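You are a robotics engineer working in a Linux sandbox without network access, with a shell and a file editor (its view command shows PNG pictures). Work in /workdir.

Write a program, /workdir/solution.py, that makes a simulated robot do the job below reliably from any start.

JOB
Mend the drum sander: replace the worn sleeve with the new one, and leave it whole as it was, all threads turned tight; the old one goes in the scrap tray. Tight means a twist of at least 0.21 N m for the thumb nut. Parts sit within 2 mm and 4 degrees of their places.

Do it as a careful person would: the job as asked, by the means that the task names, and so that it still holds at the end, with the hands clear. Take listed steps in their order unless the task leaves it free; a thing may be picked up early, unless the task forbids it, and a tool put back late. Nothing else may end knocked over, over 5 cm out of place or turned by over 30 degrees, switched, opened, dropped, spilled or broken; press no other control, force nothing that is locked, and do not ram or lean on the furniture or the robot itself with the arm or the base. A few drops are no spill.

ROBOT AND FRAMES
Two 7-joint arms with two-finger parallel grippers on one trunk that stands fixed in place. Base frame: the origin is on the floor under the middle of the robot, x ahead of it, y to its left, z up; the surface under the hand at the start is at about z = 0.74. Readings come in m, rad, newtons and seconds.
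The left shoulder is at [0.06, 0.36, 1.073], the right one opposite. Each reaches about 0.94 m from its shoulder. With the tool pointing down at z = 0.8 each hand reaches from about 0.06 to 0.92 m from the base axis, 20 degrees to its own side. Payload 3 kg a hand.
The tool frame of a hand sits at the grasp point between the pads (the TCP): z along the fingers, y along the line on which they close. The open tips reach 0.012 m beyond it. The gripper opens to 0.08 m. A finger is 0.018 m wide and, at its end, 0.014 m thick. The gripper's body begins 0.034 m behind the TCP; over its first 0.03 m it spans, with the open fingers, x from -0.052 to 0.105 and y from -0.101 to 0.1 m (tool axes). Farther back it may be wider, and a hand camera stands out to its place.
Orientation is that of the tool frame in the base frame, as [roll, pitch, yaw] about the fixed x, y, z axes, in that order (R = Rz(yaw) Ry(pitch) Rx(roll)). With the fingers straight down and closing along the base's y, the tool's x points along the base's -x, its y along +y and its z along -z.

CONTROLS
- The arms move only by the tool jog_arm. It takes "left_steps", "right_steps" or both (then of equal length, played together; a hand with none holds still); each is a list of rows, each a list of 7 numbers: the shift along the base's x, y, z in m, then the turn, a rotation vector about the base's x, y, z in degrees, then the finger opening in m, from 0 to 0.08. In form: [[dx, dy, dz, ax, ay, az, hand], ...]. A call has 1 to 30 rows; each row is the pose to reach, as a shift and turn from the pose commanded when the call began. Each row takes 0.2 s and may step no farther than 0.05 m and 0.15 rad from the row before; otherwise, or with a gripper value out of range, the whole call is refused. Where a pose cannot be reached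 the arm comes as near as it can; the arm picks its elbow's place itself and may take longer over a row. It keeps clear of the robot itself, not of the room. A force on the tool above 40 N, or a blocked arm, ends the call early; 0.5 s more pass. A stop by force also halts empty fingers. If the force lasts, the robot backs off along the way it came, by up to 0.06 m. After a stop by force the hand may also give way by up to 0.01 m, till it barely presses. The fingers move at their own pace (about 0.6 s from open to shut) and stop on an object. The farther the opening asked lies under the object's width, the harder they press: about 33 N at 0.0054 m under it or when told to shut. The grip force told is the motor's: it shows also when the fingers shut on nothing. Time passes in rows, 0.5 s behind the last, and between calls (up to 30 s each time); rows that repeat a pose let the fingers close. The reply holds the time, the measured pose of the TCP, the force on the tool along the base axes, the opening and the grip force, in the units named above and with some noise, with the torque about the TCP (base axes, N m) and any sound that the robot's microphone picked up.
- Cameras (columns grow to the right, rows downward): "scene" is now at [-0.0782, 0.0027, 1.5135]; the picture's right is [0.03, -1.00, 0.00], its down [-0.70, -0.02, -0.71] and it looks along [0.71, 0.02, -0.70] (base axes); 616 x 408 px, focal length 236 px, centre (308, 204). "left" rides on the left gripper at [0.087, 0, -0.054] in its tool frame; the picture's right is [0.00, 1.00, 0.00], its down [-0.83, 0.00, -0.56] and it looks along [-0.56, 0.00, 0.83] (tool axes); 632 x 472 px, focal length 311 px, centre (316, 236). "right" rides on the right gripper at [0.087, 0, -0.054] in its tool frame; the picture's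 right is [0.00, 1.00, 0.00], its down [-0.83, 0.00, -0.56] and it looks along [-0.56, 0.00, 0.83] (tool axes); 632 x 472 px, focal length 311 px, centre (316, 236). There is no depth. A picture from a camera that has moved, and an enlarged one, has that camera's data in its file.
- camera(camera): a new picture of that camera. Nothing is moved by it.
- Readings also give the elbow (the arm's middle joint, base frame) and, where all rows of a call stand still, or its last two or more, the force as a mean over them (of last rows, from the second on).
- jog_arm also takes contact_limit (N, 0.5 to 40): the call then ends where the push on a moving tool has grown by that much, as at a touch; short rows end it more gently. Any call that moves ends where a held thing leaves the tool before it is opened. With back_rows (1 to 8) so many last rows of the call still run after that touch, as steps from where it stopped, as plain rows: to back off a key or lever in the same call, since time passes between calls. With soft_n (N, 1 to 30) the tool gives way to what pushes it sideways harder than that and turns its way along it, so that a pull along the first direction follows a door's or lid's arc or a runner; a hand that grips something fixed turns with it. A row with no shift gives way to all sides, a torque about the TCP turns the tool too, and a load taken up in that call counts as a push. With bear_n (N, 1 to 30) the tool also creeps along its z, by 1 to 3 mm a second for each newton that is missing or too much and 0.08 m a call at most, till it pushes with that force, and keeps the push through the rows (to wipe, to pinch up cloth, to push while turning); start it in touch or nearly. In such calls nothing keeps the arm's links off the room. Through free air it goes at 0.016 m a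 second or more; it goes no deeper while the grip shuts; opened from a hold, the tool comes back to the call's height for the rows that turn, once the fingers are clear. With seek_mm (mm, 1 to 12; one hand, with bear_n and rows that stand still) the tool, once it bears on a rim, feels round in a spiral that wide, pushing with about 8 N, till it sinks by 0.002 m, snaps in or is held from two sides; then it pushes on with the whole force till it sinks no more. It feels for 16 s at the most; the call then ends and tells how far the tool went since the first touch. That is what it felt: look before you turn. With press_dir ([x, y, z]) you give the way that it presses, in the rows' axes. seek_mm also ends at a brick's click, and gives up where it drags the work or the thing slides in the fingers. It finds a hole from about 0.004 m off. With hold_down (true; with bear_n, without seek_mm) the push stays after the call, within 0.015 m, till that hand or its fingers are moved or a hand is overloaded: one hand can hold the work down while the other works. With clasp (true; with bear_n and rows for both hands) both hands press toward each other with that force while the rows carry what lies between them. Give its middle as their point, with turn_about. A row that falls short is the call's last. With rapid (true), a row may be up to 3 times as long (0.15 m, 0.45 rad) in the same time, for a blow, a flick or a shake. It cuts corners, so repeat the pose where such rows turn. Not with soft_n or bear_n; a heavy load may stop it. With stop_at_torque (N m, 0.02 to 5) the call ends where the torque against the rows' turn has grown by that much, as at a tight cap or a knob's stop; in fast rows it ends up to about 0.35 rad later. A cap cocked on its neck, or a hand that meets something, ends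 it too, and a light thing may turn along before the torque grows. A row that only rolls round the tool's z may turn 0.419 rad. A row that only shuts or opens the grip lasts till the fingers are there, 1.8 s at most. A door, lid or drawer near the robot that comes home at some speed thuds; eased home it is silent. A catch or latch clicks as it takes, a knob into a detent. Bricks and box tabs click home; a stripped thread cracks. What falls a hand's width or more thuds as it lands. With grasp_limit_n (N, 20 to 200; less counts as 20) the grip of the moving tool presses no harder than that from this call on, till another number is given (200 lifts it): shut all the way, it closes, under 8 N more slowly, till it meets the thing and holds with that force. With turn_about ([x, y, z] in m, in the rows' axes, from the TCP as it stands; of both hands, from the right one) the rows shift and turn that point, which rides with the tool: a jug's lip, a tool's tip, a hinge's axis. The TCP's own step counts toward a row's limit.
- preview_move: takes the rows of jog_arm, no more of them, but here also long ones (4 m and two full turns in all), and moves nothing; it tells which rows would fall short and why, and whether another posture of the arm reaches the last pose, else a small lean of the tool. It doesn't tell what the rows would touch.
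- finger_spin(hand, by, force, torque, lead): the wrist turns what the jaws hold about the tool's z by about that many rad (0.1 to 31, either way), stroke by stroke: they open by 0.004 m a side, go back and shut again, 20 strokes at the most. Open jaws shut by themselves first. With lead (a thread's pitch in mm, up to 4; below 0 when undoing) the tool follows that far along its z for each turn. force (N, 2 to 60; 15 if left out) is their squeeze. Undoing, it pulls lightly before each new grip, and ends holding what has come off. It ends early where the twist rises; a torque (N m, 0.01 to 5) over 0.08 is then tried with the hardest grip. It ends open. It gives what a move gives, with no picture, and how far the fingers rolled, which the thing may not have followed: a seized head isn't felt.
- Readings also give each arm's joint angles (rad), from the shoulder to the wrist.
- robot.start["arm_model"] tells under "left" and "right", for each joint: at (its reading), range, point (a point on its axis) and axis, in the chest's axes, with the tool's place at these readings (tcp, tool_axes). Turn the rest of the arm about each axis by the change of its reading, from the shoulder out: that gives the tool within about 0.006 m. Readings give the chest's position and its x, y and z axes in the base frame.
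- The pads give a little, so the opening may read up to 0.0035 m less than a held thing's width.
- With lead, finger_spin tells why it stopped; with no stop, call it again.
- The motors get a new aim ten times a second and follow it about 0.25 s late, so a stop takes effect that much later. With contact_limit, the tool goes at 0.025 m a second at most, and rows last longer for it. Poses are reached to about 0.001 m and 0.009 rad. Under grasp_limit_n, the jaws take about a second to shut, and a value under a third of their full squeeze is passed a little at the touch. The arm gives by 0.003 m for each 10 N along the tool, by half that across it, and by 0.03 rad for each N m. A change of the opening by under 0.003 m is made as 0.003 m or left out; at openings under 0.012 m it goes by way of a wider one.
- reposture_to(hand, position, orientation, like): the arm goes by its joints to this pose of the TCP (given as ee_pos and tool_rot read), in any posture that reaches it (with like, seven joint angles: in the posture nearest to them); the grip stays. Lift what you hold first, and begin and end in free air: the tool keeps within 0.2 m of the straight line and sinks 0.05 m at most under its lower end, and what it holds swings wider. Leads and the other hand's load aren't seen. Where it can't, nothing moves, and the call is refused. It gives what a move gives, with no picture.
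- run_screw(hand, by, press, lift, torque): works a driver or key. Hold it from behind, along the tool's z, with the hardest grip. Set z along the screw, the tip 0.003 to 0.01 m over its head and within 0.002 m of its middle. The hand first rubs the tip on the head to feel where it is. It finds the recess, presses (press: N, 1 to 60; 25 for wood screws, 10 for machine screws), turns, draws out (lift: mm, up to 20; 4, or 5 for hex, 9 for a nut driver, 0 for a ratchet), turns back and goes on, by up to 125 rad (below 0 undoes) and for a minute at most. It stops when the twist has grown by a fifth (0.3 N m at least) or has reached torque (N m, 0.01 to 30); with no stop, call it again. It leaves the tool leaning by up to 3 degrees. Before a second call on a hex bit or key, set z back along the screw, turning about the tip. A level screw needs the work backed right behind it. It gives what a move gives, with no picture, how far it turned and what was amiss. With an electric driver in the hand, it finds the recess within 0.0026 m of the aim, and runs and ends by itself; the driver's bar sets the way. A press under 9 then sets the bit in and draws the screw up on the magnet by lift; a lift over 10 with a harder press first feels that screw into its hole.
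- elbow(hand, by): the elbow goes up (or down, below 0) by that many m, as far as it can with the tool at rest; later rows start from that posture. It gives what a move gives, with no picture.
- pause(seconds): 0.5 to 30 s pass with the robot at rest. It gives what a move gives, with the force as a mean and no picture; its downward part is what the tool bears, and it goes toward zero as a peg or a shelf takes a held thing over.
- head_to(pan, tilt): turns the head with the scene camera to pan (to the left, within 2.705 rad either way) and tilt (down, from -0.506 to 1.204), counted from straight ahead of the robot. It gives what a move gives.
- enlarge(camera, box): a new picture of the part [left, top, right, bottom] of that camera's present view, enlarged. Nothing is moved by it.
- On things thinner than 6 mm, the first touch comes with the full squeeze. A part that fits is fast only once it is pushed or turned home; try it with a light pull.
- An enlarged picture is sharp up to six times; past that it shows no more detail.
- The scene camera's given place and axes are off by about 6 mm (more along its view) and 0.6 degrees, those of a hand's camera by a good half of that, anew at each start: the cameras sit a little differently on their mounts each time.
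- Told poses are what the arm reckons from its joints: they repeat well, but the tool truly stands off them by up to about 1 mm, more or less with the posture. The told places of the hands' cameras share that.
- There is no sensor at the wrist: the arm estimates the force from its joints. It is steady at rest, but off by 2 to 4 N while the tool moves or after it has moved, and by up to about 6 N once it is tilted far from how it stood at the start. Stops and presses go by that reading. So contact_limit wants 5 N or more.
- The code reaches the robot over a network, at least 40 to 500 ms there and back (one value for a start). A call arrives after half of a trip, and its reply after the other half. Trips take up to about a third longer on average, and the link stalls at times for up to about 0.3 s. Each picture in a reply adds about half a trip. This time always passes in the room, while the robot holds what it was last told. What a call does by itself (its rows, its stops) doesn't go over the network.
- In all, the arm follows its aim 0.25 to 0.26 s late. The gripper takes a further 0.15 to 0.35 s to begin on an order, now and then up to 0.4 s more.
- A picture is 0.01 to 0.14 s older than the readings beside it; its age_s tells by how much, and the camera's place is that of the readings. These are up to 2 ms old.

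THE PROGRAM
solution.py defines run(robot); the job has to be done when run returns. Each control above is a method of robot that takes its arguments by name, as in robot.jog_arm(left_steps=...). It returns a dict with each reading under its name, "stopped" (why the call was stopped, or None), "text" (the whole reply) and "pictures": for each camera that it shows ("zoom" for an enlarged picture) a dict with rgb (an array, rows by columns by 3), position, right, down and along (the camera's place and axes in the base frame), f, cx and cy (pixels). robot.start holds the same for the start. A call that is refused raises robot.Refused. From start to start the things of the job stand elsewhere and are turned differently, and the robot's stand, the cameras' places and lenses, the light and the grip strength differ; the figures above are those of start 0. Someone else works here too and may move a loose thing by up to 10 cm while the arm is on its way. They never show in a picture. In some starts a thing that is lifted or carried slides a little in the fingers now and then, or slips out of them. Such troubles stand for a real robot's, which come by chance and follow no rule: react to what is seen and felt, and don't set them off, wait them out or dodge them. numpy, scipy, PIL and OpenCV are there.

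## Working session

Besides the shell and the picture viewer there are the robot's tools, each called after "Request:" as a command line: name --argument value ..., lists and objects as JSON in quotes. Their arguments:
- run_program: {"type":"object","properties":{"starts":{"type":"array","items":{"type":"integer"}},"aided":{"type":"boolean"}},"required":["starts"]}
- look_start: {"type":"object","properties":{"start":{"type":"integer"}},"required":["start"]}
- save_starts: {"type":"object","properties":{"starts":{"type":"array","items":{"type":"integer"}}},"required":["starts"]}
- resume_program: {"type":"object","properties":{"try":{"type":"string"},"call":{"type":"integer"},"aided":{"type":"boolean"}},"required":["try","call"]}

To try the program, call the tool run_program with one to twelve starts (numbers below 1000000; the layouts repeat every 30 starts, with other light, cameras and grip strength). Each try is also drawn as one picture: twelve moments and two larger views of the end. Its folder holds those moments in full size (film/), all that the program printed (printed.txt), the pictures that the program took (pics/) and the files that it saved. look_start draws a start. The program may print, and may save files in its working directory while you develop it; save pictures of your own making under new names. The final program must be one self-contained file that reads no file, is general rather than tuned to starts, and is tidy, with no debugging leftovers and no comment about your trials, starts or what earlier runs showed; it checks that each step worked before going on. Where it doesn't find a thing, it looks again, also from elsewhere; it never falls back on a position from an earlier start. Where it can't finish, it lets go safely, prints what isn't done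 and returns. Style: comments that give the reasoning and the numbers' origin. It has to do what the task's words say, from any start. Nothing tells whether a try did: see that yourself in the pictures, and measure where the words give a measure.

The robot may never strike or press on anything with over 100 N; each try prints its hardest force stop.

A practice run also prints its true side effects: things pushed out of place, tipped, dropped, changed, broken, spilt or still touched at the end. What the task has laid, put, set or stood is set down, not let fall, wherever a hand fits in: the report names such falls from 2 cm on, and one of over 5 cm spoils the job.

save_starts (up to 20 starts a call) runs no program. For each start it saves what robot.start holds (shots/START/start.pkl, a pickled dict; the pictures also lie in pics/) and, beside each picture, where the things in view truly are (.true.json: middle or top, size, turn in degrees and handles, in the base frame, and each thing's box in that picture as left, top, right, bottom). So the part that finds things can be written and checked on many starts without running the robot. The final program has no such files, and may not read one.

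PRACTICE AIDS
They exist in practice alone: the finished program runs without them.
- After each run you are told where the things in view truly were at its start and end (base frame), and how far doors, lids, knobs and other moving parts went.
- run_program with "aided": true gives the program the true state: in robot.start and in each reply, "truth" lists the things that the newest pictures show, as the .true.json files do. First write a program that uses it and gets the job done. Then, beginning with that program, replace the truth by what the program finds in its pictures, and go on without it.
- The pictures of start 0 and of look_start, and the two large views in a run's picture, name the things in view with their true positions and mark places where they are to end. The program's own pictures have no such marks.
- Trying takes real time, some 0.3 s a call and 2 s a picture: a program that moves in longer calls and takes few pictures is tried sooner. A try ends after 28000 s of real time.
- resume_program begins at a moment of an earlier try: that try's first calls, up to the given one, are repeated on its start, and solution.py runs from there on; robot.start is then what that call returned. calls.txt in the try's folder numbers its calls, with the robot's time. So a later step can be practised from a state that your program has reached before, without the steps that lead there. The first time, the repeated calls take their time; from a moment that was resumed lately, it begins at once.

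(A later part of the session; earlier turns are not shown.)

Request:
resume_program --try "runs/033_start15" --call 239 --aided true

```text
start 15: the program ran to its end; ended at 1072 s after 219 calls; force stops 0; side effects: none; picture: runs/035_start15/film.png
truly, at the start (base frame, m): new sleeve middle [0.48, -0.157, 0.775], turned -105.0 degrees; clamp washer middle [0.65, -0.005, 0.868], turned -90.0 degrees; thumb nut middle [0.65, -0.005, 0.881], turned -90.0 degrees; worn sleeve middle [0.65, -0.005, 0.831], turned -90.0 degrees; scrap tray top [0.62, 0.265, 0.744], turned -90.0 degrees; scrap tray middle [0.62, 0.265, 0.755], turned -90.0 degrees; drum sander middle [0.677, -0.005, 0.813], turned -90.0 degrees
truly, at the end (base frame, m): new sleeve middle [0.65, -0.004, 0.831], turned -105.0 degrees; clamp washer middle [0.649, -0.004, 0.868], turned -72.0 degrees; thumb nut middle [0.65, -0.005, 0.881], turned -45.0 degrees; worn sleeve middle [0.617, 0.274, 0.779], turned -60.0 degrees; scrap tray top [0.62, 0.265, 0.744], turned -90.0 degrees; drum sander middle [0.677, -0.005, 0.813], turned -90.0 degrees; white mailer tuck flap middle [0.847, 0.025, 0.741], turned to -0.0 degrees (shut 90.0, open 0.0); scrap tray middle [0.62, 0.265, 0.755], turned -90.0 degrees; white mailer lid middle [0.928, 0.025, 0.741], turned to -0.0 degrees (shut 90.0, open 0.0); white mailer left lid wing middle [0.926, -0.077, 0.741], turned to 0.0 degrees (shut 90.0, open 0.0); white mailer right lid wing middle [0.926, 0.128, 0.741], turned to 0.0 degrees (shut 90.0, open 0.0); white mailer back wall middle [1.012, 0.025, 0.741], turned to -0.0 degrees (shut 90.0, open 0.0); white mailer left back ear middle [1.014, -0.089, 0.741], turned to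 0.0 degrees (shut 90.0, open 0.0); white mailer right back ear middle [1.014, 0.14, 0.741], turned to 0.0 degrees (shut 90.0, open 0.0); sander leaflet middle [0.843, 0.379, 0.873], turned -88.0 degrees; mailer leaflet middle [0.833, -0.395, 0.873], turned 90.0 degrees
truly, parts that move: white mailer tuck flap turns from 90 (shut) to 0 (open) degrees: -0 at the start, -0 to -0 on the way, -0 at the end; white mailer lid turns from 90 (shut) to 0 (open) degrees: -0 at the start, -0 to -0 on the way, -0 at the end; white mailer left lid wing turns from 90 (shut) to 0 (open) degrees: 0 at the start, 0 to 0 on the way, 0 at the end; white mailer right lid wing turns from 90 (shut) to 0 (open) degrees: 0 at the start, 0 to 0 on the way, 0 at the end; white mailer back wall turns from 90 (shut) to 0 (open) degrees: -0 at the start, -0 to -0 on the way, -0 at the end; white mailer left back ear turns from 90 (shut) to 0 (open) degrees: 0 at the start, 0 to 0 on the way, 0 at the end; white mailer right back ear turns from 90 (shut) to 0 (open) degrees: 0 at the start, 0 to 0 on the way, 0 at the end
Done: the new sleeve is on, the thumb nut is tight, and the worn sleeve is in the scrap tray.
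```

```bash
cd /workdir && grep -E "TWIST|spin<| tighten<" runs/035*/log.txt | sed 's/\[0\.6.*lean \[[^]]*\]//; s/F \[[^]]*\]//' | cut -c1-190
```

```text
[251] 776 r spin<screw_on_nut<prelude  yaw -19  Mz 0.09 gap 0.0483 0.2 ['fingers rolled: 1.798', 'strokes: 3', 'stopped: the twist at the wrist rose to the torque asked for']
[258] 789 r tighten<screw_on_nut<prelude  yaw 13  Mz 0.01 gap 0.029 28.9 ['stopped in row 13 (right hand): the torque grew by the amount asked; the commanded pose is now the measured one']
[268] 803 r tighten<screw_on_nut<prelude  yaw 48  Mz 0.14 gap 0.0294 30.2 ['stopped in row 7 (right hand): the torque grew by the amount asked; the commanded pose is now the measured one']
[301] TWIST -152.0 -78.0 0.04 [0.11, 0.36, 0.37, 0.19, 0.36, 0.12, 0.34, 0.24, 0.15, 0.12, 0.14, 0.25, 0.16, 0.13, 0.17, 0.22, 0.05, 0.01, 0.15, 0.13]
[305] 860 r spin<screw_on_nut<prelude  yaw -40  Mz 0.14 gap 0.0483 0.1 ['fingers rolled: 1.449', 'strokes: 3', 'stopped: the twist at the wrist rose to the torque asked for']
[313] 871 r tighten<screw_on_nut<prelude  yaw 46  Mz 0.12 gap 0.0294 29.6 ['stopped in row 2 (right hand): the torque grew by the amount asked; the commanded pose is now the measured one']
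[323] 883 r tighten<screw_on_nut<prelude  yaw 45  Mz 0.34 gap 0.0294 29.4 ['stopped in row 2 (right hand): the torque grew by the amount asked; the commanded pose is now the measured one']
[356] TWIST -155.0 -64.0 -0.06 [-0.12, 0.55, 0.21, 0.21, 0.46, 0.26, 0.3, 0.02, 0.28, 0.06, 0.07, 0.11, -0.01, 0.18, -0.01, -0.01, 0.0, 0.0, 0.03, -0.01]
[363] 944 r spin<screw_on_nut<prelude  yaw 5  Mz -0.02 gap 0.0483 0.0 ['fingers rolled: 1.623', 'strokes: 3', 'stopped: the twist at the wrist rose to the torque asked for']
[369] 953 r tighten<screw_on_nut<prelude  yaw 47  Mz 0.34 gap 0.0297 30.0 ['stopped in row 3 (right hand): the torque grew by the amount asked; the commanded pose is now the measured one']
[376] 961 r tighten<screw_on_nut<prelude  yaw 46  Mz 0.26 gap 0.0294 29.7 ['stopped in row 3 (right hand): the torque grew by the amount asked; the commanded pose is now the measured one']
[408] TWIST -154.0 -80.0 0.04 [0.13, 0.49, 0.37, 0.04, 0.18, 0.27, 0.22, 0.28, 0.04, 0.03, 0.14, 0.32, 0.23, 0.03, 0.13, 0.01, 0.12, 0.0, 0.06, 0.02]
[412] 1018 r spin<screw_on_nut<prelude  yaw 29  Mz 0.05 gap 0.0483 0.0 ['fingers rolled: 1.065', 'strokes: 2', 'stopped: the twist at the wrist rose to the torque asked for']
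[419] 1027 r tighten<screw_on_nut<prelude  yaw 29  Mz -0.12 gap 0.029 28.6 ['stopped in row 5 (right hand): the torque grew by the amount asked; the commanded pose is now the measured one']
[426] 1037 r tighten<screw_on_nut<prelude  yaw 28  Mz -0.01 gap 0.029 27.4 ['stopped in row 6 (right hand): the torque grew by the amount asked; the commanded pose is now the measured one']
[458] TWIST -130.0 -45.0 0.06 [0.29, 0.37, 0.14, 0.02, 0.1, 0.21, 0.18, 0.15, -0.04, 0.11, 0.19, 0.24, 0.06, -0.07, 0.17, -0.01, -0.02, 0.08, 0.07, 0.09]
```

```bash
cd /workdir && ls && wc -l src/*.py && cat build.sh res.sh x_tq.py && cat src/hand.py
```

```text
bare_thumb.png
build.sh
dev.py
devhead.py
e1.py
ed.py
ev.sh
last.py
marg.py
mkstate.py
pics
res.sh
runs
sheet.py
shots
solution.py
spins.py
src
src_v1
start0
t1.py
t10.py
t11.py
t12.py
t13.py
t14.py
t15.py
t16.py
t17.py
t18.py
t2.py
t3.py
t4.py
t5.py
t6.py
t7.py
t8.py
t9.py
x_drop.py
x_inv.py
x_tq.py
  230 src/bench.py
   84 src/devlog.py
  286 src/hand.py
  586 src/job.py
  128 src/parts.py
  335 src/vision.py
 1649 total
#!/bin/bash
cd /workdir
if [ "$1" = final ]; then cat src/vision.py src/parts.py src/hand.py src/bench.py src/job.py | grep -v '#DEV' > solution.py
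else cat src/vision.py src/parts.py src/hand.py src/bench.py src/job.py src/devlog.py $1 > solution.py; fi
python -c "import ast;ast.parse(open('solution.py').read())"
#!/bin/bash
# res.sh RUN CALL [extra.py]: dev build that resumes with the program's state after that call
cd /workdir; (echo; echo "STATE = $(grep "^{'n': $2," runs/$1/states.txt | head -1)"; [ -n "$3" ] && cat $3) > /tmp/st.py; ./build.sh /tmp/st.py
def prelude(job, steps):
    hand = job.nearest_hand(job.bench.sander.p)
    for rep in range(4):
        job.screw_on_nut()
        pose = job.on_spindle(hand, NUT); y0 = SPY[NUT.name]['yaw']
        job.face_flats(hand, pose); idle = hand.twist; hand.shut(NUT, pose); out = []
        for i in range(20):
            hand.jog([hand.aim * Pose(R=turn(-d * DEG * UP)) for d in (2, 4)]); out.append(round(idle - hand.twist, 2))
        hand.release(); i2 = hand.twist; job.look_at_nut(hand)
        dbg('TWIST', y0, SPY[NUT.name]['yaw'], round(idle - i2, 2), out)
    return []


# ---------------------------------------------------------------- One hand

FINGERS_DOWN = np.diag([-1.0, 1.0, -1.0])
TIP = 0.012             # The fingertips beyond the TCP.
PALM = 0.03             # How far a thing may reach behind the TCP: the gripper's body begins at 0.034.
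WIDEST = 0.08
REACH = 0.715           # From shoulder to wrist, a little short of the straight arm of the arm model.
STRIKE_SAFE = 0.01      # A downward row: in the 0.25 s that a stop takes, it adds under 45 N to the 40 N.
# Turns toward the robot's middle, in degrees: what the last joint allows, and about the middle of that.
WORK_YAW = 45
YAWS = sorted(range(-75, 196, 15), key=lambda yaw: abs(yaw - WORK_YAW))


class Trouble(Exception):
    """A step did not work."""


class OutOfReach(Trouble):
    """The arm came only near a pose."""


def down(yaw):
    return turn(yaw * UP) @ FINGERS_DOWN


def lean_and_yaw(R):
    lean = bend(-UP, R[:, 2])
    return lean, rotvec_of(turn(-lean) @ R @ FINGERS_DOWN)[2]


def finger_screens(gap):
    """Boxes a little larger than the pads and shanks as the hand's camera sees them, in the tool frame."""
    return [block(-0.011, 0.011, *sorted([side * (gap / 2 + a), side * (gap / 2 + b)]), z0, z1)
            for side in (-1, 1) for a, b, z0, z1 in ((0.0, 0.022, -0.010, 0.013), (0.008, 0.045, -0.04, -0.002))]


def on_boxes(boxes, spacing):
    """Points on the faces of boxes, each given by its ranges in x, y and z."""
    points = []
    for box in boxes:
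        lines = [np.linspace(a, b, int(abs(b - a) / spacing) + 2) for a, b in box]
        filled = np.stack(np.meshgrid(*lines), -1).reshape(-1, 3)
        points.append(filled[np.isclose(filled[:, :, None], box).any((1, 2))])
    return np.vstack(points)


@lru_cache
def gripper_points(gap):
    """The gripper's body, camera and fingers in the tool frame, by the sizes the task gives."""
    boxes = [((-0.052, 0.04), (-0.101, 0.101), (-0.11, -0.032)), ((0.04, 0.105), (-0.03, 0.03), (-0.11, -0.032))]
    for side in (-1, 1):
        boxes += [((-0.009, 0.009), (side * gap / 2, side * (gap / 2 + 0.015)), (-0.005, TIP)),
                  ((-0.01, 0.01), (side * gap / 2, side * (gap / 2 + 0.03)), (-0.034, -0.012))]
    return on_boxes(boxes, 0.009)


# Boxes round the last three joints of the arm model, in the tool frame turned till x faces the shoulder.
WRIST_POINTS = on_boxes([((-0.06, 0.06), (-0.065, 0.065), (-0.3, -0.11)), ((0.03, 0.16), (-0.13, 0.13), (-0.3, -0.145))], 0.025)


class Hand:
    """An arm with its gripper and camera. Poses are those of the tool in the base frame."""

    def __init__(self, robot, side, readings):
        self.robot, self.side, self.readings = robot, side, readings
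        self.inward = 1 if side == 'right' else -1
        self.shoulder = np.array([0.06, -0.36 * self.inward, 1.073])
        self.aim = self.pose            # The commanded pose, from which rows count.
        self.opening = min(self.gap, WIDEST)
        self.part = None                # What the fingers were shut on,
        self.held = None                # and its pose in the tool frame.
        self.mount = Pose()
        self.lens = View(robot.camera(camera=side)['pictures'][side])
        self.camera = self.pose.inverse() * self.lens.told

    @property
    def pose(self):
        return Pose(self.readings[self.side + '_ee_pos'],
                    Rotation.from_euler('xyz', self.readings[self.side + '_tool_rot']).as_matrix())

    @property
    def gap(self):
        return self.readings[self.side + '_finger_gap']

    @property
    def twist(self):
        return self.readings[self.side + '_moment'][2]

    def upright(self, degrees=0):
        """Fingers down, turned by so much toward the robot's middle."""
        return down(degrees * DEG * self.inward)

    def note(self, reply):
        self.readings.update(reply)
        log(self, reply)  #DEV
        return reply['stopped']

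    def rows(self, poses):
        rows, before = [], np.zeros(3)
        for pose in poses:
            turned = rotvec_of(pose.R @ self.aim.R.T)
            # Past half a turn the rotation vector has to go on growing, not flip over.
            before = min((turned, turned - 2 * np.pi * unit(turned)), key=lambda v: np.linalg.norm(v - before))
            rows.append([*map(float, pose.p - self.aim.p), *map(float, before / DEG), self.opening])
        return {self.side + '_steps': rows}

    def jog(self, poses, **options):
        """Goes through the poses; returns why it ended early, or None."""
        for first in range(0, len(poses), 30):
            some = poses[first:first + 30]
            stopped = self.note(self.robot.jog_arm(**self.rows(some), **options))
            if not stopped and np.linalg.norm(self.pose.p - some[-1].p) > 0.01:
                self.aim = self.pose
                raise OutOfReach(f'the {self.side} hand falls short of a pose')
            if stopped:
                self.aim = self.pose
                return stopped
            self.aim = some[-1]
        return None

    def way(self, goal, step):
        """Poses on the straight way to the goal, eased at both ends and within the limits of a row."""
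        (lean0, yaw0), (lean1, yaw1) = lean_and_yaw(self.aim.R), lean_and_yaw(goal.R)
        # Of the two ways round, take the one that ends nearer the middle of the last joint's range.
        to_middle = self.inward * (self.readings[self.side + '_joint angles'][6] + 0.785)
        swing = to_middle + wrapped(yaw1 - yaw0 - to_middle)
        turning = abs(swing) + np.linalg.norm(lean1 - lean0)
        count = int(max(np.linalg.norm(goal.p - self.aim.p) / step, turning / 0.105)) + 1
        time = np.arange(1, count + 1) / count
        return [Pose(self.aim.p + s * (goal.p - self.aim.p), turn(lean0 + s * (lean1 - lean0)) @ down(yaw0 + s * swing))
                for s in time - 0.3 * np.sin(2 * np.pi * time) / (2 * np.pi)]

    def stretch(self, pose):
        """From the shoulder to the wrist, which the arm model has 0.207 behind the TCP and 0.088 aside."""
        x, y, z = pose.inward(self.shoulder)
        return np.hypot(np.hypot(x, y) - 0.088, z + 0.207)

    def points(self, pose, gap):
        """Points on the gripper and the wrist when the tool is at this pose."""
        x, y, _ = pose.inward(self.shoulder)
        return pose.outward(np.vstack([gripper_points(gap), WRIST_POINTS @ turn(np.arctan2(y, x) * UP).T]))

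    def within_reach(self, pose):
        """The pose, drawn level toward the shoulder as far as the arm needs."""
        home = unit((self.shoulder - pose.p) * [1, 1, 0])
        return pose.shifted(1.2 * home * max(0, self.stretch(pose) - REACH + 0.002))

    def reaches(self, goal, z):
        """Whether the joints allow the way over to the goal at height z and down to it."""
        above = Pose([*goal.p[:2], z], goal.R)
        if max(self.stretch(above), self.stretch(goal)) > REACH:
            return False
        poses = self.way(above, 0.05)[::-4][::-1] + [goal]
        text = self.robot.preview_move(**self.rows(poses))['text']
        if 'fall short' in text: dbg('preview', goal.p, len(poses), text[:200])  #DEV
        return 'fall short' not in text

    def follow(self, poses):
        if max(map(self.stretch, poses)) > REACH + 0.005:
            raise OutOfReach(f'a pose is beyond the reach of the {self.side} hand')
        stopped = self.jog(poses + poses[-1:])
        if stopped:
            raise Trouble(stopped)

    def move(self, goal, step=0.025):
        self.follow(self.way(goal, step))

    def feel(self, z, limit, step=0.002, along=UP):
        """Goes straight to height z unless something pushes back with limit newtons; tells whether it did."""
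        shift = (z - self.aim.p[2]) * along / along[2]
        count = int(np.linalg.norm(shift) / step) + 1
        stopped = self.jog([self.aim.shifted(shift * (i + 1) / count) for i in range(count)], contact_limit=limit)
        if stopped and 'left the tool' in stopped:
            raise Trouble(stopped)
        return bool(stopped)

    def lower(self, z, limit, step=0.002):
        """Goes down till the hand bears on something expected at height z; returns how far above z that was.

        The force reading drifts by up to 4 N in motion, so an early stop counts only when a second push
        gets no farther. It aims 4 mm lower, as the arm gives 3 mm for each 10 N.
        """
        last = np.inf
        while self.feel(z - 0.004, limit, step) and z + 0.002 < self.pose.p[2] < last - 0.001:
            last = self.pose.p[2]
        return self.pose.p[2] - z

    def touch(self, depth):
        """The height at which the fingertips meet something, felt twice alike."""
        lowest, last = self.aim.p[2] - depth, np.inf
        for _ in range(6):
            if not self.feel(lowest, 6, 0.001):
                break
            if abs(self.pose.p[2] - last) < 0.0008:
                return self.pose.p[2] - TIP
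            last = self.pose.p[2]
            self.move(self.aim.shifted(0.002 * UP))
        raise Trouble('nothing was felt under the hand')

    def settle(self, goal):
        """Takes up the millimetre by which the arm may stop short of a pose."""
        for _ in range(3):
            miss = goal.p - self.pose.p
            if np.linalg.norm(miss) < 0.0005:
                break
            self.jog([self.aim.shifted(0.7 * miss)] * 2)

    def shut(self, part, pose):
        self.opening, self.part, self.held = 0.0, part, self.pose.inverse() * pose
        self.jog([self.aim] * 3, grasp_limit_n=part.squeeze)
        self.check_held()

    def check_held(self):
        # The pads give, so the gap reads up to 3.5 mm under the part's width.
        if self.gap < 0.01 or (self.holds_across() and not -0.005 < self.gap - self.part.width < 0.003):
            raise Trouble(f'the {self.part.name} is not in the fingers')

    def release(self):
        self.opening, self.part = min(max(self.part.width, self.gap) + SPARE, WIDEST), None
        self.jog([self.aim] * 3)

    def spin(self, **how):
        """Turns the nut; tells whether that ended early. The jaws end open, unless the nut has come off."""
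        why = self.note(self.robot.finger_spin(hand=self.side, **how))
        self.aim = self.pose
        self.opening = 0.0 if self.readings[self.side + '_grip_force'] > 5 else float(np.clip(self.gap, 0, WIDEST))
        return bool(why)

    def tighten(self, nut):
        """Turns the nut on slowly, by 45 degrees at most; tells whether the twist reached TIGHT."""
        idle = self.twist
        self.shut(NUT, nut)
        # Shutting on the flats already twists the nut, either way, and the stop counts from there.
        growth = max(TIGHT - (self.twist - idle), TIGHT / 2)
        rows = [self.aim * Pose(R=turn(1.5 * row * DEG * UP)) for row in range(1, 31)]
        why = self.jog(rows, stop_at_torque=growth)
        self.release()
        return 'torque grew' in (why or '')

    def look(self, around=None, past_load=True):
        """A picture, enlarged to the points around if they are given."""
        screens = [(finger_screens(self.gap), self.pose)]
        if self.part and past_load:
            screens.append((self.part.shape, self.pose * self.held))
        if around is None:
            return View(self.robot.camera(camera=self.side)['pictures'][self.side], self.mount, screens)
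        self.lens.frame = self.pose * self.camera * self.mount
        reply = self.robot.enlarge(camera=self.side, box=self.lens.box_around(around))
        return View(reply['pictures']['zoom'], self.mount, screens)

    def see_load(self):
        """Measures anew how the part sits in the fingers; tells whether it could be made out.

        Between the pads a part can only slide along the tool's x and z and swing about its y.
        """
        self.check_held()
        if not self.holds_across():
            return False
        part, tool = self.part, self.pose
        for swings, out, spread, step in (([0], 0.0, 0.006, 0.001), (range(-48, 49, 8), 0.012, 0.02, 0.002)):
            guesses = [tool * Pose(out * UP, turn([0, swing * DEG, 0])) * squared(self.held) for swing in swings]
            view = self.look(np.vstack([hull(part.shape, guess, spread) for guess in guesses]), past_load=False)
            slack = [0.005, 0.001, 0.005, 0.01, 0.2, 1.0 if part.sided else 1e-6]
            pose, match = locate(part.gripped, [spin for guess in guesses for spin in part.spins(guess)], view,
                                 [spread, step, spread], slack, tool.R, step)
            dbg('see_load', part.name, (tool.inverse() * pose).p, (tool.inverse() * pose).R[:2, 2] / DEG, round(match, 2), truth(part, pose))  #DEV
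            if match > GOOD:
                self.held = squared(tool.inverse() * pose)
                return True
        return False

    def holds_across(self):
        return abs(self.held.R[1, 2]) < 0.15

    def holds_straight(self):
        """Whether the part is upright in the fingers, and not about to leave them at their tips."""
        return angle_between(self.held.R[:, 2], -UP) < 12 * DEG and self.held.p[2] < self.part.waist + 0.022


def squared(held):
    """A round part's pose in the tool frame, spun about its axis till its y lies along the tool's."""
    axis = held.R[:, 2]
    x = unit(np.cross([0, 1, 0], axis))
    return Pose(held.p, np.column_stack([x, np.cross(axis, x), axis]))
```

```bash
cd /workdir && cat src/job.py
```

```text
# ---------------------------------------------------------------- The job

class Job:
    def __init__(self, robot):
        self.robot = robot
        readings = dict(robot.start)
        readings.update(robot.pause(seconds=0.5))  #DEV
        self.hands = [Hand(robot, side, readings) for side in ('left', 'right')]
        self.active = None          # One hand works at a time; the other waits aside.
        self.bench = None
        self.scene = self.open_view = None
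        self.scene_mount = Pose()
        self.failed_grasps = []
        self.seat_z = {}            # The seat's height as each arm reckons it.

    # Getting about

    def rise(self, hand):
        if hand.aim.p[2] < self.bench.clear_z - 0.003:
            hand.move(Pose([*hand.aim.p[:2], self.bench.clear_z], hand.aim.R))

    def make_way_for(self, hand):
        if self.active not in (None, hand):
            self.rest(self.active)
        self.active = hand

    def travel(self, hand, goal):
        """Takes the hand over all that is in its way, and down to the goal."""
        self.make_way_for(hand)
        if hand.aim.is_near(Pose([*goal.p[:2], hand.aim.p[2]], goal.R), 0.004, 0.1):
            hand.move(goal, STRIKE_SAFE)
            return
        stops = [goal]
        if not self.bench.passes_leaflets(hand, hand.way(goal, 0.012)):     # Draw back, and do the turning there.
            x = self.bench.sander.p[0] - 0.08
            stops = [Pose([min(x, end.p[0]), end.p[1], self.bench.z], end.R) for end in (hand.aim, goal)] + stops
        for stop in stops:
            if hand.part:
                hand.follow(self.bench.low_way(hand, hand.way(stop, 0.012)))
            else:
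                self.rise(hand)
                hand.move(Pose([*stop.p[:2], max(stop.p[2], self.bench.clear_z)], stop.R))
        if not hand.aim.is_near(goal, 0.001, 0.01):
            hand.move(goal, STRIKE_SAFE)

    def hover(self, hand, part, point):
        with suppress(OutOfReach):      # For a look, near is good enough.
            self.travel(hand, self.bench.viewpoint(hand, part, point))

    def rest(self, hand):
        """Parks the hand high at its own side, out of the other's way and of the scene camera's view."""
        goal = Pose([0.45, -0.42 * hand.inward, 1.08], down(0))
        if self.active is hand:
            self.travel(hand, goal)
            self.active = None
        else:
            hand.move(goal)

    def nearest_hand(self, *points):
        """The hand that best reaches all the points, or at least the first."""
        def strain(hand):
            stretches = [hand.stretch(Pose(point, down(0))) for point in points]
            return stretches[0] > REACH - 0.01, max(stretches)
        return min(self.hands, key=strain)

    def first_in_reach(self, hand, choices):
        self.make_way_for(hand)
        for tool, pose in islice(choices, 12):
            if hand.reaches(tool, self.bench.clear_z):
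                return tool, pose
        return None

    def seat_pose(self, hand, height=0.0):
        return Pose([*self.bench.sander.p[:2], self.seat_z[hand] + height])

    def work_pose(self, hand, height):
        return Pose(self.seat_pose(hand, height).p, hand.upright(WORK_YAW))

    # Looking

    def look_bench(self, middle=None, half_width=0.45):
        """The scene camera's view, enlarged to the bench from its front edge to behind the sander."""
        middle = self.bench.sander.p if middle is None else middle
        area = hull([block(-0.27, 0.15, -half_width, half_width, BENCH_Z, BENCH_Z + 0.12)], Pose([*middle[:2], 0]))
        reply = self.robot.enlarge(camera='scene', box=self.scene.box_around(area))
        return View(reply['pictures']['zoom'], self.scene_mount)

    def take_stock(self, parts):
        """Looks over the bench while a hand is at the spindle, where its arm hides little."""
        self.open_view = self.look_bench()
        self.bench.find_tray(self.open_view)
        for part in parts:
            for pose, _ in self.bench.search(part, self.open_view, *self.bench.area, 0.004, [0])[:1]:
                self.bench.loose[part] = pose

    def find_sander(self):
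        """Searches the arms' working range with the scene camera, turning the head if need be."""
        for pan in (0, 0.3, -0.3):
            self.robot.head_to(pan=pan, tilt=0.8)
            self.scene_mount = Pose()
            self.scene = View(self.robot.camera(camera='scene')['pictures']['scene'])
            middle = np.array([0.68, 0.8 * pan, BENCH_Z + SEAT])
            guesses = [Pose(middle, turn(yaw * DEG * UP)) for yaw in range(-40, 41, 8)]
            pose, match = locate(HOUSING + STACK, guesses, self.look_bench(middle), [0.2, 0.3, 0],
                                 [0.02, 0.02, 0.001, 1e-3, 1e-3, 0.1], step=0.006)
            dbg('sander', pose.p, rotvec_of(pose.R), round(match, 2))  #DEV
            if match > GOOD:
                return Pose(pose.p, turn(rotvec_of(pose.R) * UP))
        raise Trouble('the sander is not to be seen')

    def overlook(self, hand, shape, depth, screens=()):
        """Finds the whole sander with the hand's camera, also if it was pushed by 10 cm; gives view and pose."""
        sander = self.bench.sander
        for back, side in ((0.06, 0.0), (0.03, 0.06), (0.1, -0.04)):
            self.travel(hand, hand.within_reach(Pose(sander.p + [-back, -side * hand.inward, 0.185], down(0))))
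            view = hand.look()
            view.screens += screens
            for yaws, spread, step, enough in (([0], 0.04, 0.003, GOOD), (range(-30, 31, 5), 0.12, 0.005, FAIR)):
                pose, match = locate(shape, [sander * Pose(R=turn(yaw * DEG * UP)) for yaw in yaws], view,
                                     [spread, spread, depth], [0.01, 0.01, depth + 1e-4, 0.004, 0.004, 0.1], step=step)
                dbg('overlook', pose.p, rotvec_of(pose.R), round(match, 2))  #DEV
                if match > enough:
                    return view, Pose(pose.p, turn(rotvec_of(pose.R) * UP))
        raise Trouble(f'the {hand.side} camera does not find the sander')

    def sander_has_moved(self, hand):
        """Finds the sander anew, since it stands loose on the bench. From above that is good to 3 mm."""
        before = self.bench.sander
        _, pose = self.overlook(hand, HOUSING, 0.0, [(STACK, before)])
        moved = np.linalg.norm((pose.p - before.p)[:2]) > 0.005
        if moved:
            self.bench.sander = Pose([*pose.p[:2], before.p[2]], pose.R)
        return moved

    def calibrate(self, hand):
        """Measures the spindle's place and the true place of the hand's camera together.

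        The camera's error turns with the hand and the spindle does not, so views from four sides tell
        them apart. Only the height stays open, and that is felt on top of the nut.
        """
        far, sander = self.overlook(hand, HOUSING + STACK, 0.015)
        over = (NUT_TOP + TIP + 0.022) * UP     # The height is still uncertain by 1 cm.
        views, seen = [], []
        for yaw in (-50, 205, 125, 40):
            hand.move(Pose(sander.p + over, hand.upright(yaw)), STRIKE_SAFE)
            view = hand.look(hull(STACK, sander, 0.012))
            pose, match = locate(STACK, spun(sander), view, [0.024, 0.024, 0.006], [0.01] * 3 + [0.006, 0.006, 1])
            dbg('near', pose.p, round(match, 2))  #DEV
            if match > GOOD:
                views.append(view)
                seen.append(pose)
        if len(views) < 3:
            raise Trouble(f'the {hand.side} camera does not see the spindle clearly')
        # The place as seen is the true place less the camera's offset, turned into the base frame.
        rows = np.vstack([np.c_[np.eye(3), -view.told.R] for view in views])
        axis = sander.p + np.linalg.lstsq(rows, np.concatenate([pose.p - sander.p for pose in seen]), rcond=0.1)[0][:3]
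        hand.opening = 0.015    # Both fingertips then come down on the knob, either side of its bore.
        hand.move(Pose(axis + over, hand.aim.R))
        axis[2] = hand.touch(0.045) - NUT_TOP
        offset = np.mean([(axis - pose.p) @ view.told.R for view, pose in zip(views, seen)], 0)
        for view in [far] + views:
            view.frame = view.told * Pose(offset)
        pose, match = fit(STACK, Pose(axis, turn(rotvec_of(seen[-1].R) * UP)), [far] + views,
                          [0.003, 0.003, 1e-6, 0.001, 0.001, 1], mount_slack=[0.004] * 3 + [0.006] * 3, reach=0.0015)
        mount = far.told.inverse() * far.frame
        dbg('calibrated', hand.side, pose.p, round(match, 2), mount.p, rotvec_of(mount.R))  #DEV
        if np.linalg.norm(mount.p) > 0.02:
            raise Trouble('the thumb nut was not felt where it was seen')
        hand.mount, self.seat_z[hand] = mount, pose.p[2]
        self.bench.sander = Pose(pose.p, sander.R)

    def find_spindle(self, hand, part):
        """Brings the held part over the spindle, high enough to see past it, and measures the spindle's place."""
        for _ in range(2):
            self.travel(hand, self.work_pose(hand, STUD_TOP + hand.held.p[2] + 0.03))
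            guess = self.seat_pose(hand)
            view = hand.look(hull(part.beneath, guess, 0.006))
            pose, match = locate(part.beneath, [guess], view, [0.008, 0.008, 0],
                                 [0.005, 0.005, 1e-4, 1e-3, 1e-3, 1e-6], step=0.001, play=PLAY)
            dbg('spindle', pose.p, pose.p - guess.p, round(match, 2))  #DEV
            if match > FAIR:
                if part not in SLEEVES:     # What sits on the spindle has play; the stud itself is the surer mark.
                    stud, match = fit(STUD, pose, [view], [0.0005, 0.0005] + [1e-6] * 4, reach=0.0007)
                    dbg('  stud', stud.p - guess.p, round(match, 2))  #DEV
                    pose = stud if match > GOOD else pose
                self.bench.sander.p[:2] = pose.outward(part.mouth * UP)[:2]
                return
            if not self.sander_has_moved(hand):
                break
        raise Trouble(f'the spindle does not look ready for the {part.name}')

    def on_spindle(self, hand, part):
        """The part's pose if it is on the spindle, at any height, else None."""
        hand.opening = part.width + SPARE
        half = (part.mouth - part.seat) / 2
        for _ in range(2):
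            self.travel(hand, self.work_pose(hand, part.mouth + max(part.height, 0.015) + TIP + 0.005))
            guess = self.seat_pose(hand, part.seat + half)
            view = hand.look(np.vstack([hull(part.shape, guess.shifted(z * UP), 0.01) for z in (-half, half)]))
            view.screens += [] if part is NUT else [(STUD, self.seat_pose(hand))]
            for rock in (0.003, 0.1):
                pose, match = locate(part.shape, part.spins(guess), view, [0.005, 0.005, half + 0.001],
                                     [0.002, 0.002, 0.003, rock, rock, 1.0 if part.sided else 1e-6], step=0.001)
                dbg('on_spindle', part.name, pose.p - self.seat_pose(hand, part.seat).p, pose.R[:2, 2] / DEG, round(match, 2))  #DEV
                # A rim beneath can pass for the part, but only for one that would be sunk below its seat.
                if match > GOOD and self.over_seat(hand, part, pose) > -0.003:
                    return pose
            if not self.sander_has_moved(hand):
                break
        return None

    def over_seat(self, hand, part, pose):
        return pose.p[2] - self.seat_z[hand] - part.seat

    def look_closer(self, hand, part, point):
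        """The part's pose and match if the hand's camera finds it near this point, in any attitude, else None, 0."""
        self.hover(hand, part, point)
        view = hand.look(point + (part.width + 0.035) * np.r_[np.eye(3), -np.eye(3)])
        odd = [tilt for tilt in range(15, 180 if part.sided else 90, 15) if tilt not in part.rests]
        return next(iter(self.bench.search(part, view, point, [0.044, 0.044], 0.002, [*part.rests, *odd])), (None, 0))

    def bench_views(self, part):
        """Views of the bench, each one more trouble to get than the one before."""
        for _ in range(2):      # The part may be moved while the hand is on its way to it.
            yield self.look_bench()
        self.stand_clear()
        sander = self.bench.sander
        for y in (0, -0.38, 0.38):
            yield self.look_bench(sander.p + [0, y, 0], 0.2)
        for y in (-0.3, 0.3):
            point = sander.p + [-0.1, y, -SEAT]
            hand = self.nearest_hand(point)
            self.hover(hand, part, point)
            yield hand.look()

    def leads(self, part):
        """Points where the part may lie: where it was last seen, what wider views suggest, and what the sander hides."""
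        if part in self.bench.loose:
            yield part.middle(self.bench.loose[part])
        for view in self.bench_views(part):
            for pose, _ in self.bench.search(part, view, *self.bench.area, 0.004, part.rests)[:3]:
                yield part.middle(pose)
        for side, (x, y) in product((-1, 1), ((-0.095, 0.045), (-0.05, 0.11), (0.03, 0.11), (0.1, 0.07), (0.045, 0.02))):
            point = self.bench.sander.outward([x, side * y, 0])
            yield np.array([*point[:2], self.bench.level(part, point) + 0.01])

    def find(self, part, bound_for):
        """The pose of a part that is off the spindle, as seen from close by."""
        checked, best, best_match = [], None, 0
        for point in self.leads(part):
            if all(np.linalg.norm(point - other) > 0.015 for other in checked):
                checked.append(point)
                pose, match = self.look_closer(self.nearest_hand(point, bound_for), part, point)
                if match > best_match:
                    best, best_match = pose, match
                if match > SURE:
                    break
        if best is None:
            raise Trouble(f'the {part.name} is nowhere to be seen')
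        self.bench.loose[part] = best
        return best

    def find_tray(self):
        for view in self.bench_views(WORN):
            if self.bench.find_tray(view):
                return self.bench.tray
        raise Trouble('the scrap tray is nowhere to be seen')

    # Handling

    def grip(self, hand, part, pose, goal):
        """From just before the part, goes round it and shuts the fingers on it."""
        if hand.feel(goal.p[2] + 0.002, 10, 0.004, goal.R[:, 2]) and hand.pose.p[2] > goal.p[2] + 0.004:
            raise Trouble(f'the fingers met something on the way to the {part.name}')
        hand.settle(goal)
        hand.shut(part, pose)

    def pick_up(self, part, lying, bound_for):
        """Takes a part that lies about, and lifts it; returns the hand that has it."""
        def failures(grasp):
            return sum(grasp[0].is_near(tool, 0.01, 20 * DEG) for tool in self.failed_grasps)
        first = self.nearest_hand(lying.p, bound_for)
        for hand in sorted(self.hands, key=lambda hand: hand is not first):
            choice = self.first_in_reach(hand, sorted(self.bench.grasps(hand, part, lying), key=failures))
< truncated lines 287-288 >
...       break
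        else:
            raise Trouble(f'no hand gets at the {part.name}')
        goal, pose = choice
        self.failed_grasps.append(goal)     # Till it has worked.
        hand.opening = float(min(part.opening(pose, goal), WIDEST))
        before = TIP + 0.018 - goal.inward(hull(part.shape, pose))[:, 2].min()
        self.travel(hand, goal * Pose(-before * UP))
        rock = 0.003 if abs(pose.R[2, 2]) > 0.999 else 0.05
        view = hand.look(hull(part.shape, pose, 0.01))
        view.screens += self.bench.others(part)
        again, match = locate(part.shape, [pose], view, [0.006, 0.006, 0],
                              [0.005, 0.005, 0.001, rock, rock, 0.3 if part.sided else 1e-6])
        dbg('pick_up', part.name, again.p - pose.p, round(match, 2), truth(part, again))  #DEV
        if match < GOOD:
            if unscreened(view, outline(part.shape, pose, view)[0]).mean() > 0.7:
                raise Trouble(f'the {part.name} is no longer where it was')
            again = pose    # Something hides it from this side; the grip will tell whether it is there.
        goal = goal.shifted((part.middle(again) - part.middle(pose)) * [1, 1, 0])
        hand.move(goal * Pose((0.008 - before) * UP), STRIKE_SAFE)
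        self.bench.loose.pop(part, None)
        self.grip(hand, part, again, goal)
        self.failed_grasps.pop()
        hand.move(hand.aim.shifted(0.025 * goal.R[:, 2] / goal.R[2, 2]))
        return hand

    def fetch(self, part, bound_for, lying=None):
        """Gets the part upright into a hand that reaches its goal, setting it down between grips as needed."""
        for _ in range(5):
            hand = self.pick_up(part, lying or self.find(part, bound_for), bound_for)
            if hand.see_load() and hand.holds_straight() and hand.stretch(Pose(bound_for, down(0))) < REACH - 0.005:
                return hand
            lying = self.lay_down(hand)
        raise Trouble(f'the {part.name} does not come upright into the fingers')

    def set_down(self, hand, places):
        """Sets the held part down at one of the places; returns its pose as it is then seen, or None."""
        part = hand.part
        for _ in range(3):      # If the part slides on the way, the hand has to stand otherwise.
            choice = self.first_in_reach(hand, self.bench.landings(hand, places))
            if not choice:
                raise Trouble(f'there is no room to set the {part.name} down')
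            goal, pose = choice
            self.travel(hand, goal.shifted(0.025 * UP))
            made_out = hand.see_load()
            if np.linalg.norm((goal * hand.held).p - pose.p) < 0.002:
                break
        if hand.lower((pose * hand.held.inverse()).p[2], 6) > 0.006 and made_out:
            raise Trouble(f'the {part.name} met something on its way down')
        hand.release()
        self.bench.loose[part] = pose
        hand.move(hand.aim.shifted(0.04 * UP), STRIKE_SAFE)
        seen, _ = self.look_closer(hand, part, part.middle(pose))
        self.bench.loose[part] = seen or pose
        return seen

    def lay_down(self, hand):
        """Sets the held part down on the bench, where the hand that is to use it can take it."""
        user = self.nearest_hand((self.bench.tray if hand.part is WORN else self.bench.sander).p)
        if np.linalg.norm((hand.pose.p - self.bench.sander.p)[:2]) < 0.02:
            self.take_stock(self.bench.loose.keys() & {NEW})
        return self.set_down(hand, self.bench.bare_places(self.open_view, hand.pose.p, [hand, user]))

    def face_flats(self, hand, pose):
        """Puts the open fingers by two of the nut's flats, where they can twist it hardest."""
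        work = hand.upright(WORK_YAW)
        x, y, _ = work[:, 1] @ pose.R
        goal = Pose(pose.p + (NUT.waist + 0.004) * UP, turn(-wrapped(np.arctan2(y, x), 36 * DEG) * UP) @ work)
        hand.move(goal, STRIKE_SAFE)
        hand.settle(goal)

    def unscrew(self, hand, pose):
        """Turns the nut until it is off its thread and held. The hand drifts, so it is centred every two turns."""
        force = 25
        for _ in range(8):
            self.face_flats(hand, pose)
            hand.spin(by=-4 * np.pi, force=force, lead=-PITCH)
            if hand.opening == 0:
                hand.part, hand.held = NUT, Pose((NUT.waist + 0.004) * UP, FINGERS_DOWN)
                return
            before, pose = pose, self.look_at_nut(hand)
            if pose.p[2] < before.p[2] + 0.001:     # It has not risen: the fingers slipped on it.
                force = 60
        raise Trouble('the thumb nut does not come off')

    def look_at_nut(self, hand):
        """Draws the fingers back from the nut after turning it, and returns its pose."""
        hand.opening = NUT.width + SPARE
        hand.move(self.work_pose(hand, STUD_TOP + NUT.height + TIP + 0.005))
        pose = self.on_spindle(hand, NUT)
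        if pose is None:
            raise Trouble('the thumb nut has left the spindle')
        return pose

    def take_off(self, hand, part, pose):
        if part is NUT:
            self.unscrew(hand, pose)
        else:
            # The tips must stay above the washer's lower face, or they would meet the sleeve,
            # and the palm must stay above the stud.
            z = max(pose.p[2] + max(part.waist + 0.003, TIP + 0.0005), self.seat_z[hand] + STUD_TOP - PALM)
            hand.move(Pose([*pose.p[:2], hand.aim.p[2]], hand.aim.R))
            self.grip(hand, part, pose, Pose([*pose.p[:2], z], hand.aim.R))
        if hand.feel(self.seat_z[hand] + STUD_TOP + hand.held.p[2] + 0.008, 30, 0.004):
            raise Trouble(f'the {part.name} does not come off')
        hand.move(Pose(hand.aim.p, hand.upright(WORK_YAW)))
        if not hand.see_load():
            raise Trouble(f'the {part.name} is not to be made out in the fingers')

    def slide_on(self, hand):
        """Lowers the held part over the spindle and lets it go there."""
        part = hand.part
        for _ in range(4):
            self.find_spindle(hand, part)
            if not (hand.see_load() and hand.holds_straight()):
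                raise Trouble(f'the {part.name} has slid in the fingers')
            # The nut rests on the thread's first turn, 8 mm over its seat. A sleeve can be led down
            # only till the stud nears the palm, and slides the last few mm by itself.
            home = max(part.seat + (0.008 if part is NUT else 0), STUD_TOP - PALM - hand.held.p[2] + 0.004)
            goal = self.work_pose(hand, home) * Pose(R=FINGERS_DOWN) * hand.held.inverse()
            mouth = goal.shifted((part.mouth + 0.003 - home) * UP)
            hand.move(Pose([*mouth.p[:2], hand.aim.p[2]], mouth.R))
            if not hand.feel(mouth.p[2], 8, 0.004):
                hand.settle(mouth)
            short = hand.lower(goal.p[2], 20, 0.003) if part is NEW else hand.lower(goal.p[2], 7, 0.0015)
            dbg('inserted', part.name, hand.pose.p - goal.p)  #DEV
            # A sleeve that binds when it is half on is better pressed home than pulled at.
            if short < (0.025 if part is NEW else 0.003) or hand.feel(mouth.p[2] + 0.003, 15, 0.004):
                hand.release()
                hand.move(hand.aim.shifted(0.035 * UP), STRIKE_SAFE)
                return
        raise Trouble(f'the {part.name} does not go onto the spindle')

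    def press_home(self, hand, part):
        """Pushes a part down the spindle with both fingertips on its rim."""
        hand.opening = 0.032
        hand.move(hand.aim)
        hand.lower(self.seat_z[hand] + part.seat + part.height + TIP - 0.003, 28)

    def let_go(self):
        """Frees the working hand after trouble, without letting anything fall."""
        hand = self.active
        if hand is None:
            return
        if hand.part:
            hand.jog([hand.aim] * 4)    # Fingers that have lost their load need this long to shut.
            foot = self.bench.sander.inward((hand.pose * hand.held).p)
            threaded = np.hypot(*foot[:2]) < 0.005 and foot[2] < hand.part.mouth - 0.004
            if hand.gap > 0.004 and not threaded:
                try:
                    self.lay_down(hand)
                except (Trouble, self.robot.Refused):
                    if hand.part and hand.gap > 0.004:
                        hand.lower(self.bench.z + TIP, 8, 0.004)
            if hand.part and np.hypot(*foot[:2]) > 0.04:    # It is likeliest to be found right below.
                below = [*hand.pose.p[:2], self.bench.level(hand.part, hand.pose.p)]
                self.bench.loose[hand.part] = Pose(below)
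        if hand.part:
            hand.release()
        self.rise(hand)

    # The steps. Each one looks first how things stand, so it can be run again after any trouble.

    def survey(self):
        for hand in self.hands:
            self.rest(hand)
        roughly = self.find_sander()
        self.bench = Bench(roughly)
        for hand in sorted(self.hands, key=lambda hand: hand is self.nearest_hand(roughly.p)):
            hand.mount = Pose()
            self.calibrate(hand)
        # The sander's measured place corrects the scene camera, whose errors come to 3 cm at the most.
        error = self.bench.sander.p - roughly.p
        self.scene_mount = Pose(error @ self.scene.told.R if np.linalg.norm(error) < 0.045 else (0, 0, 0))
        self.take_stock([NEW])
        # The sander is not taken apart till all that the job needs has been seen.
        if self.bench.tray is None:
            self.find_tray()
        if NEW not in self.bench.loose:
            self.find(NEW, roughly.p)

    def lay_aside(self, part):
        hand = self.nearest_hand(self.bench.sander.p)
        pose = self.on_spindle(hand, part)
        if pose:
            self.take_off(hand, part, pose)
        else:
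            pose = self.find(part, self.bench.sander.p)
            if pose.p[2] < self.bench.sander.p[2] + 0.03 and not self.bench.in_tray(pose.p):
                return      # It is out of the way where it lies.
            hand = self.pick_up(part, pose, self.bench.sander.p)
            hand.see_load()
        if self.lay_down(hand) is None:
            raise Trouble(f'the {part.name} is not where it was laid')

    def scrap_worn(self):
        tray = self.find_tray()
        hand = self.nearest_hand(self.bench.sander.p, tray.p)
        pose = self.on_spindle(hand, WORN)
        if pose:
            self.take_off(hand, WORN, pose)
        else:
            pose = self.find(WORN, tray.p)
            if self.is_scrapped(pose):
                return
            hand = self.fetch(WORN, tray.p, pose)
        for _ in range(3):      # The tray may be moved while the hand is on its way.
            self.hover(hand, WORN, tray.p + 0.03 * UP)
            if not (self.bench.find_tray(hand.look()) or self.bench.find_tray(self.look_bench())):
                raise Trouble('the scrap tray is no longer to be seen')
            before, tray = tray, self.bench.tray
            if np.linalg.norm(tray.p - before.p) < 0.02:
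                break
        pose = self.set_down(hand, [tray.outward([x, 0, TRAY_FLOOR]) for x in (0, -0.012)])
        self.bench.find_tray(hand.look())
        if pose is None or not self.is_scrapped(pose):
            raise Trouble('the worn sleeve is not in the scrap tray')

    def is_scrapped(self, pose):
        ends = pose.outward([[0, 0, 0], [0, 0, WORN.height]])
        return self.bench.in_tray(ends).all()

    def put_on(self, part):
        """Gets the part onto the spindle; returns the hand that did it and the part's pose."""
        hand = self.nearest_hand(self.bench.sander.p)
        pose = None if part in self.bench.loose else self.on_spindle(hand, part)
        if pose is None:
            hand = self.fetch(part, self.bench.sander.p)
            self.slide_on(hand)
            pose = self.on_spindle(hand, part)
        if pose is None:
            raise Trouble(f'the {part.name} is not on the spindle')
        return hand, pose

    def seat(self, part):
        hand, pose = self.put_on(part)
        if self.over_seat(hand, part, pose) > 0.0015:
            self.press_home(hand, part)
            pose = self.on_spindle(hand, part)
            if pose and self.over_seat(hand, part, pose) > 0.002:
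                self.take_off(hand, part, pose)
            if pose is None or hand.part:
                raise Trouble(f'the {part.name} does not go down to its seat')

    def screw_on_nut(self):
        """Spins the nut down, then tightens it slowly till it has borne TIGHT twice and is seen on the washer."""
        hand, pose = self.put_on(NUT)
        snug, tight = False, 0
        for _ in range(14):
            self.face_flats(hand, pose)
            if snug:
                snug = hand.tighten(pose)
                tight += snug
            else:
                turns = np.clip(1000 * self.over_seat(hand, NUT, pose) / PITCH, 0, 2.5) + 0.5
                snug = hand.spin(by=float(2 * np.pi * turns), force=20, lead=PITCH, torque=SNUG)
            pose = self.look_at_nut(hand)
            if tight >= 2 and self.over_seat(hand, NUT, pose) < 0.0015:
                return
            if tight >= 3:      # Tight while still high: it sits askew on the thread, so begin afresh.
                self.take_off(hand, NUT, pose)
                break
        raise Trouble('the thumb nut does not come down tight')

    def stand_clear(self):
        self.make_way_for(None)

    def attempt(self, step):
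        """Runs a step till it works. A part may slip more than once, hence six tries."""
        for _ in range(6):
            for action in (step, self.let_go):
                try:
                    action()
                    if action is step:
                        return True
                except (Trouble, self.robot.Refused) as trouble:
                    print('Trouble:', trouble)
                    dbg('TROUBLE', trouble)  #DEV
        return False


def run(robot):
    robot = Spy(robot)  #DEV
    job = Job(robot)
    steps = [('find the sander', job.survey),
             ('take off the thumb nut', lambda: job.lay_aside(NUT)),
             ('take off the washer', lambda: job.lay_aside(WASHER)),
             ('put the worn sleeve in the scrap tray', job.scrap_worn),
             ('put on the new sleeve', lambda: job.seat(NEW)),
             ('put on the washer', lambda: job.seat(WASHER)),
             ('screw the thumb nut tight', job.screw_on_nut),
             ('take the hands clear', job.stand_clear)]
    steps = resumed(job, steps)  #DEV
    for number, (_, step) in enumerate(steps):
        dbg('STEP', _); SPY['step'] = _  #DEV
        if not job.attempt(step):
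            print('Not done:', '; '.join(name for name, _ in steps[number:]))
            return
    print('Done: the new sleeve is on, the thumb nut is tight, and the worn sleeve is in the scrap tray.')
```

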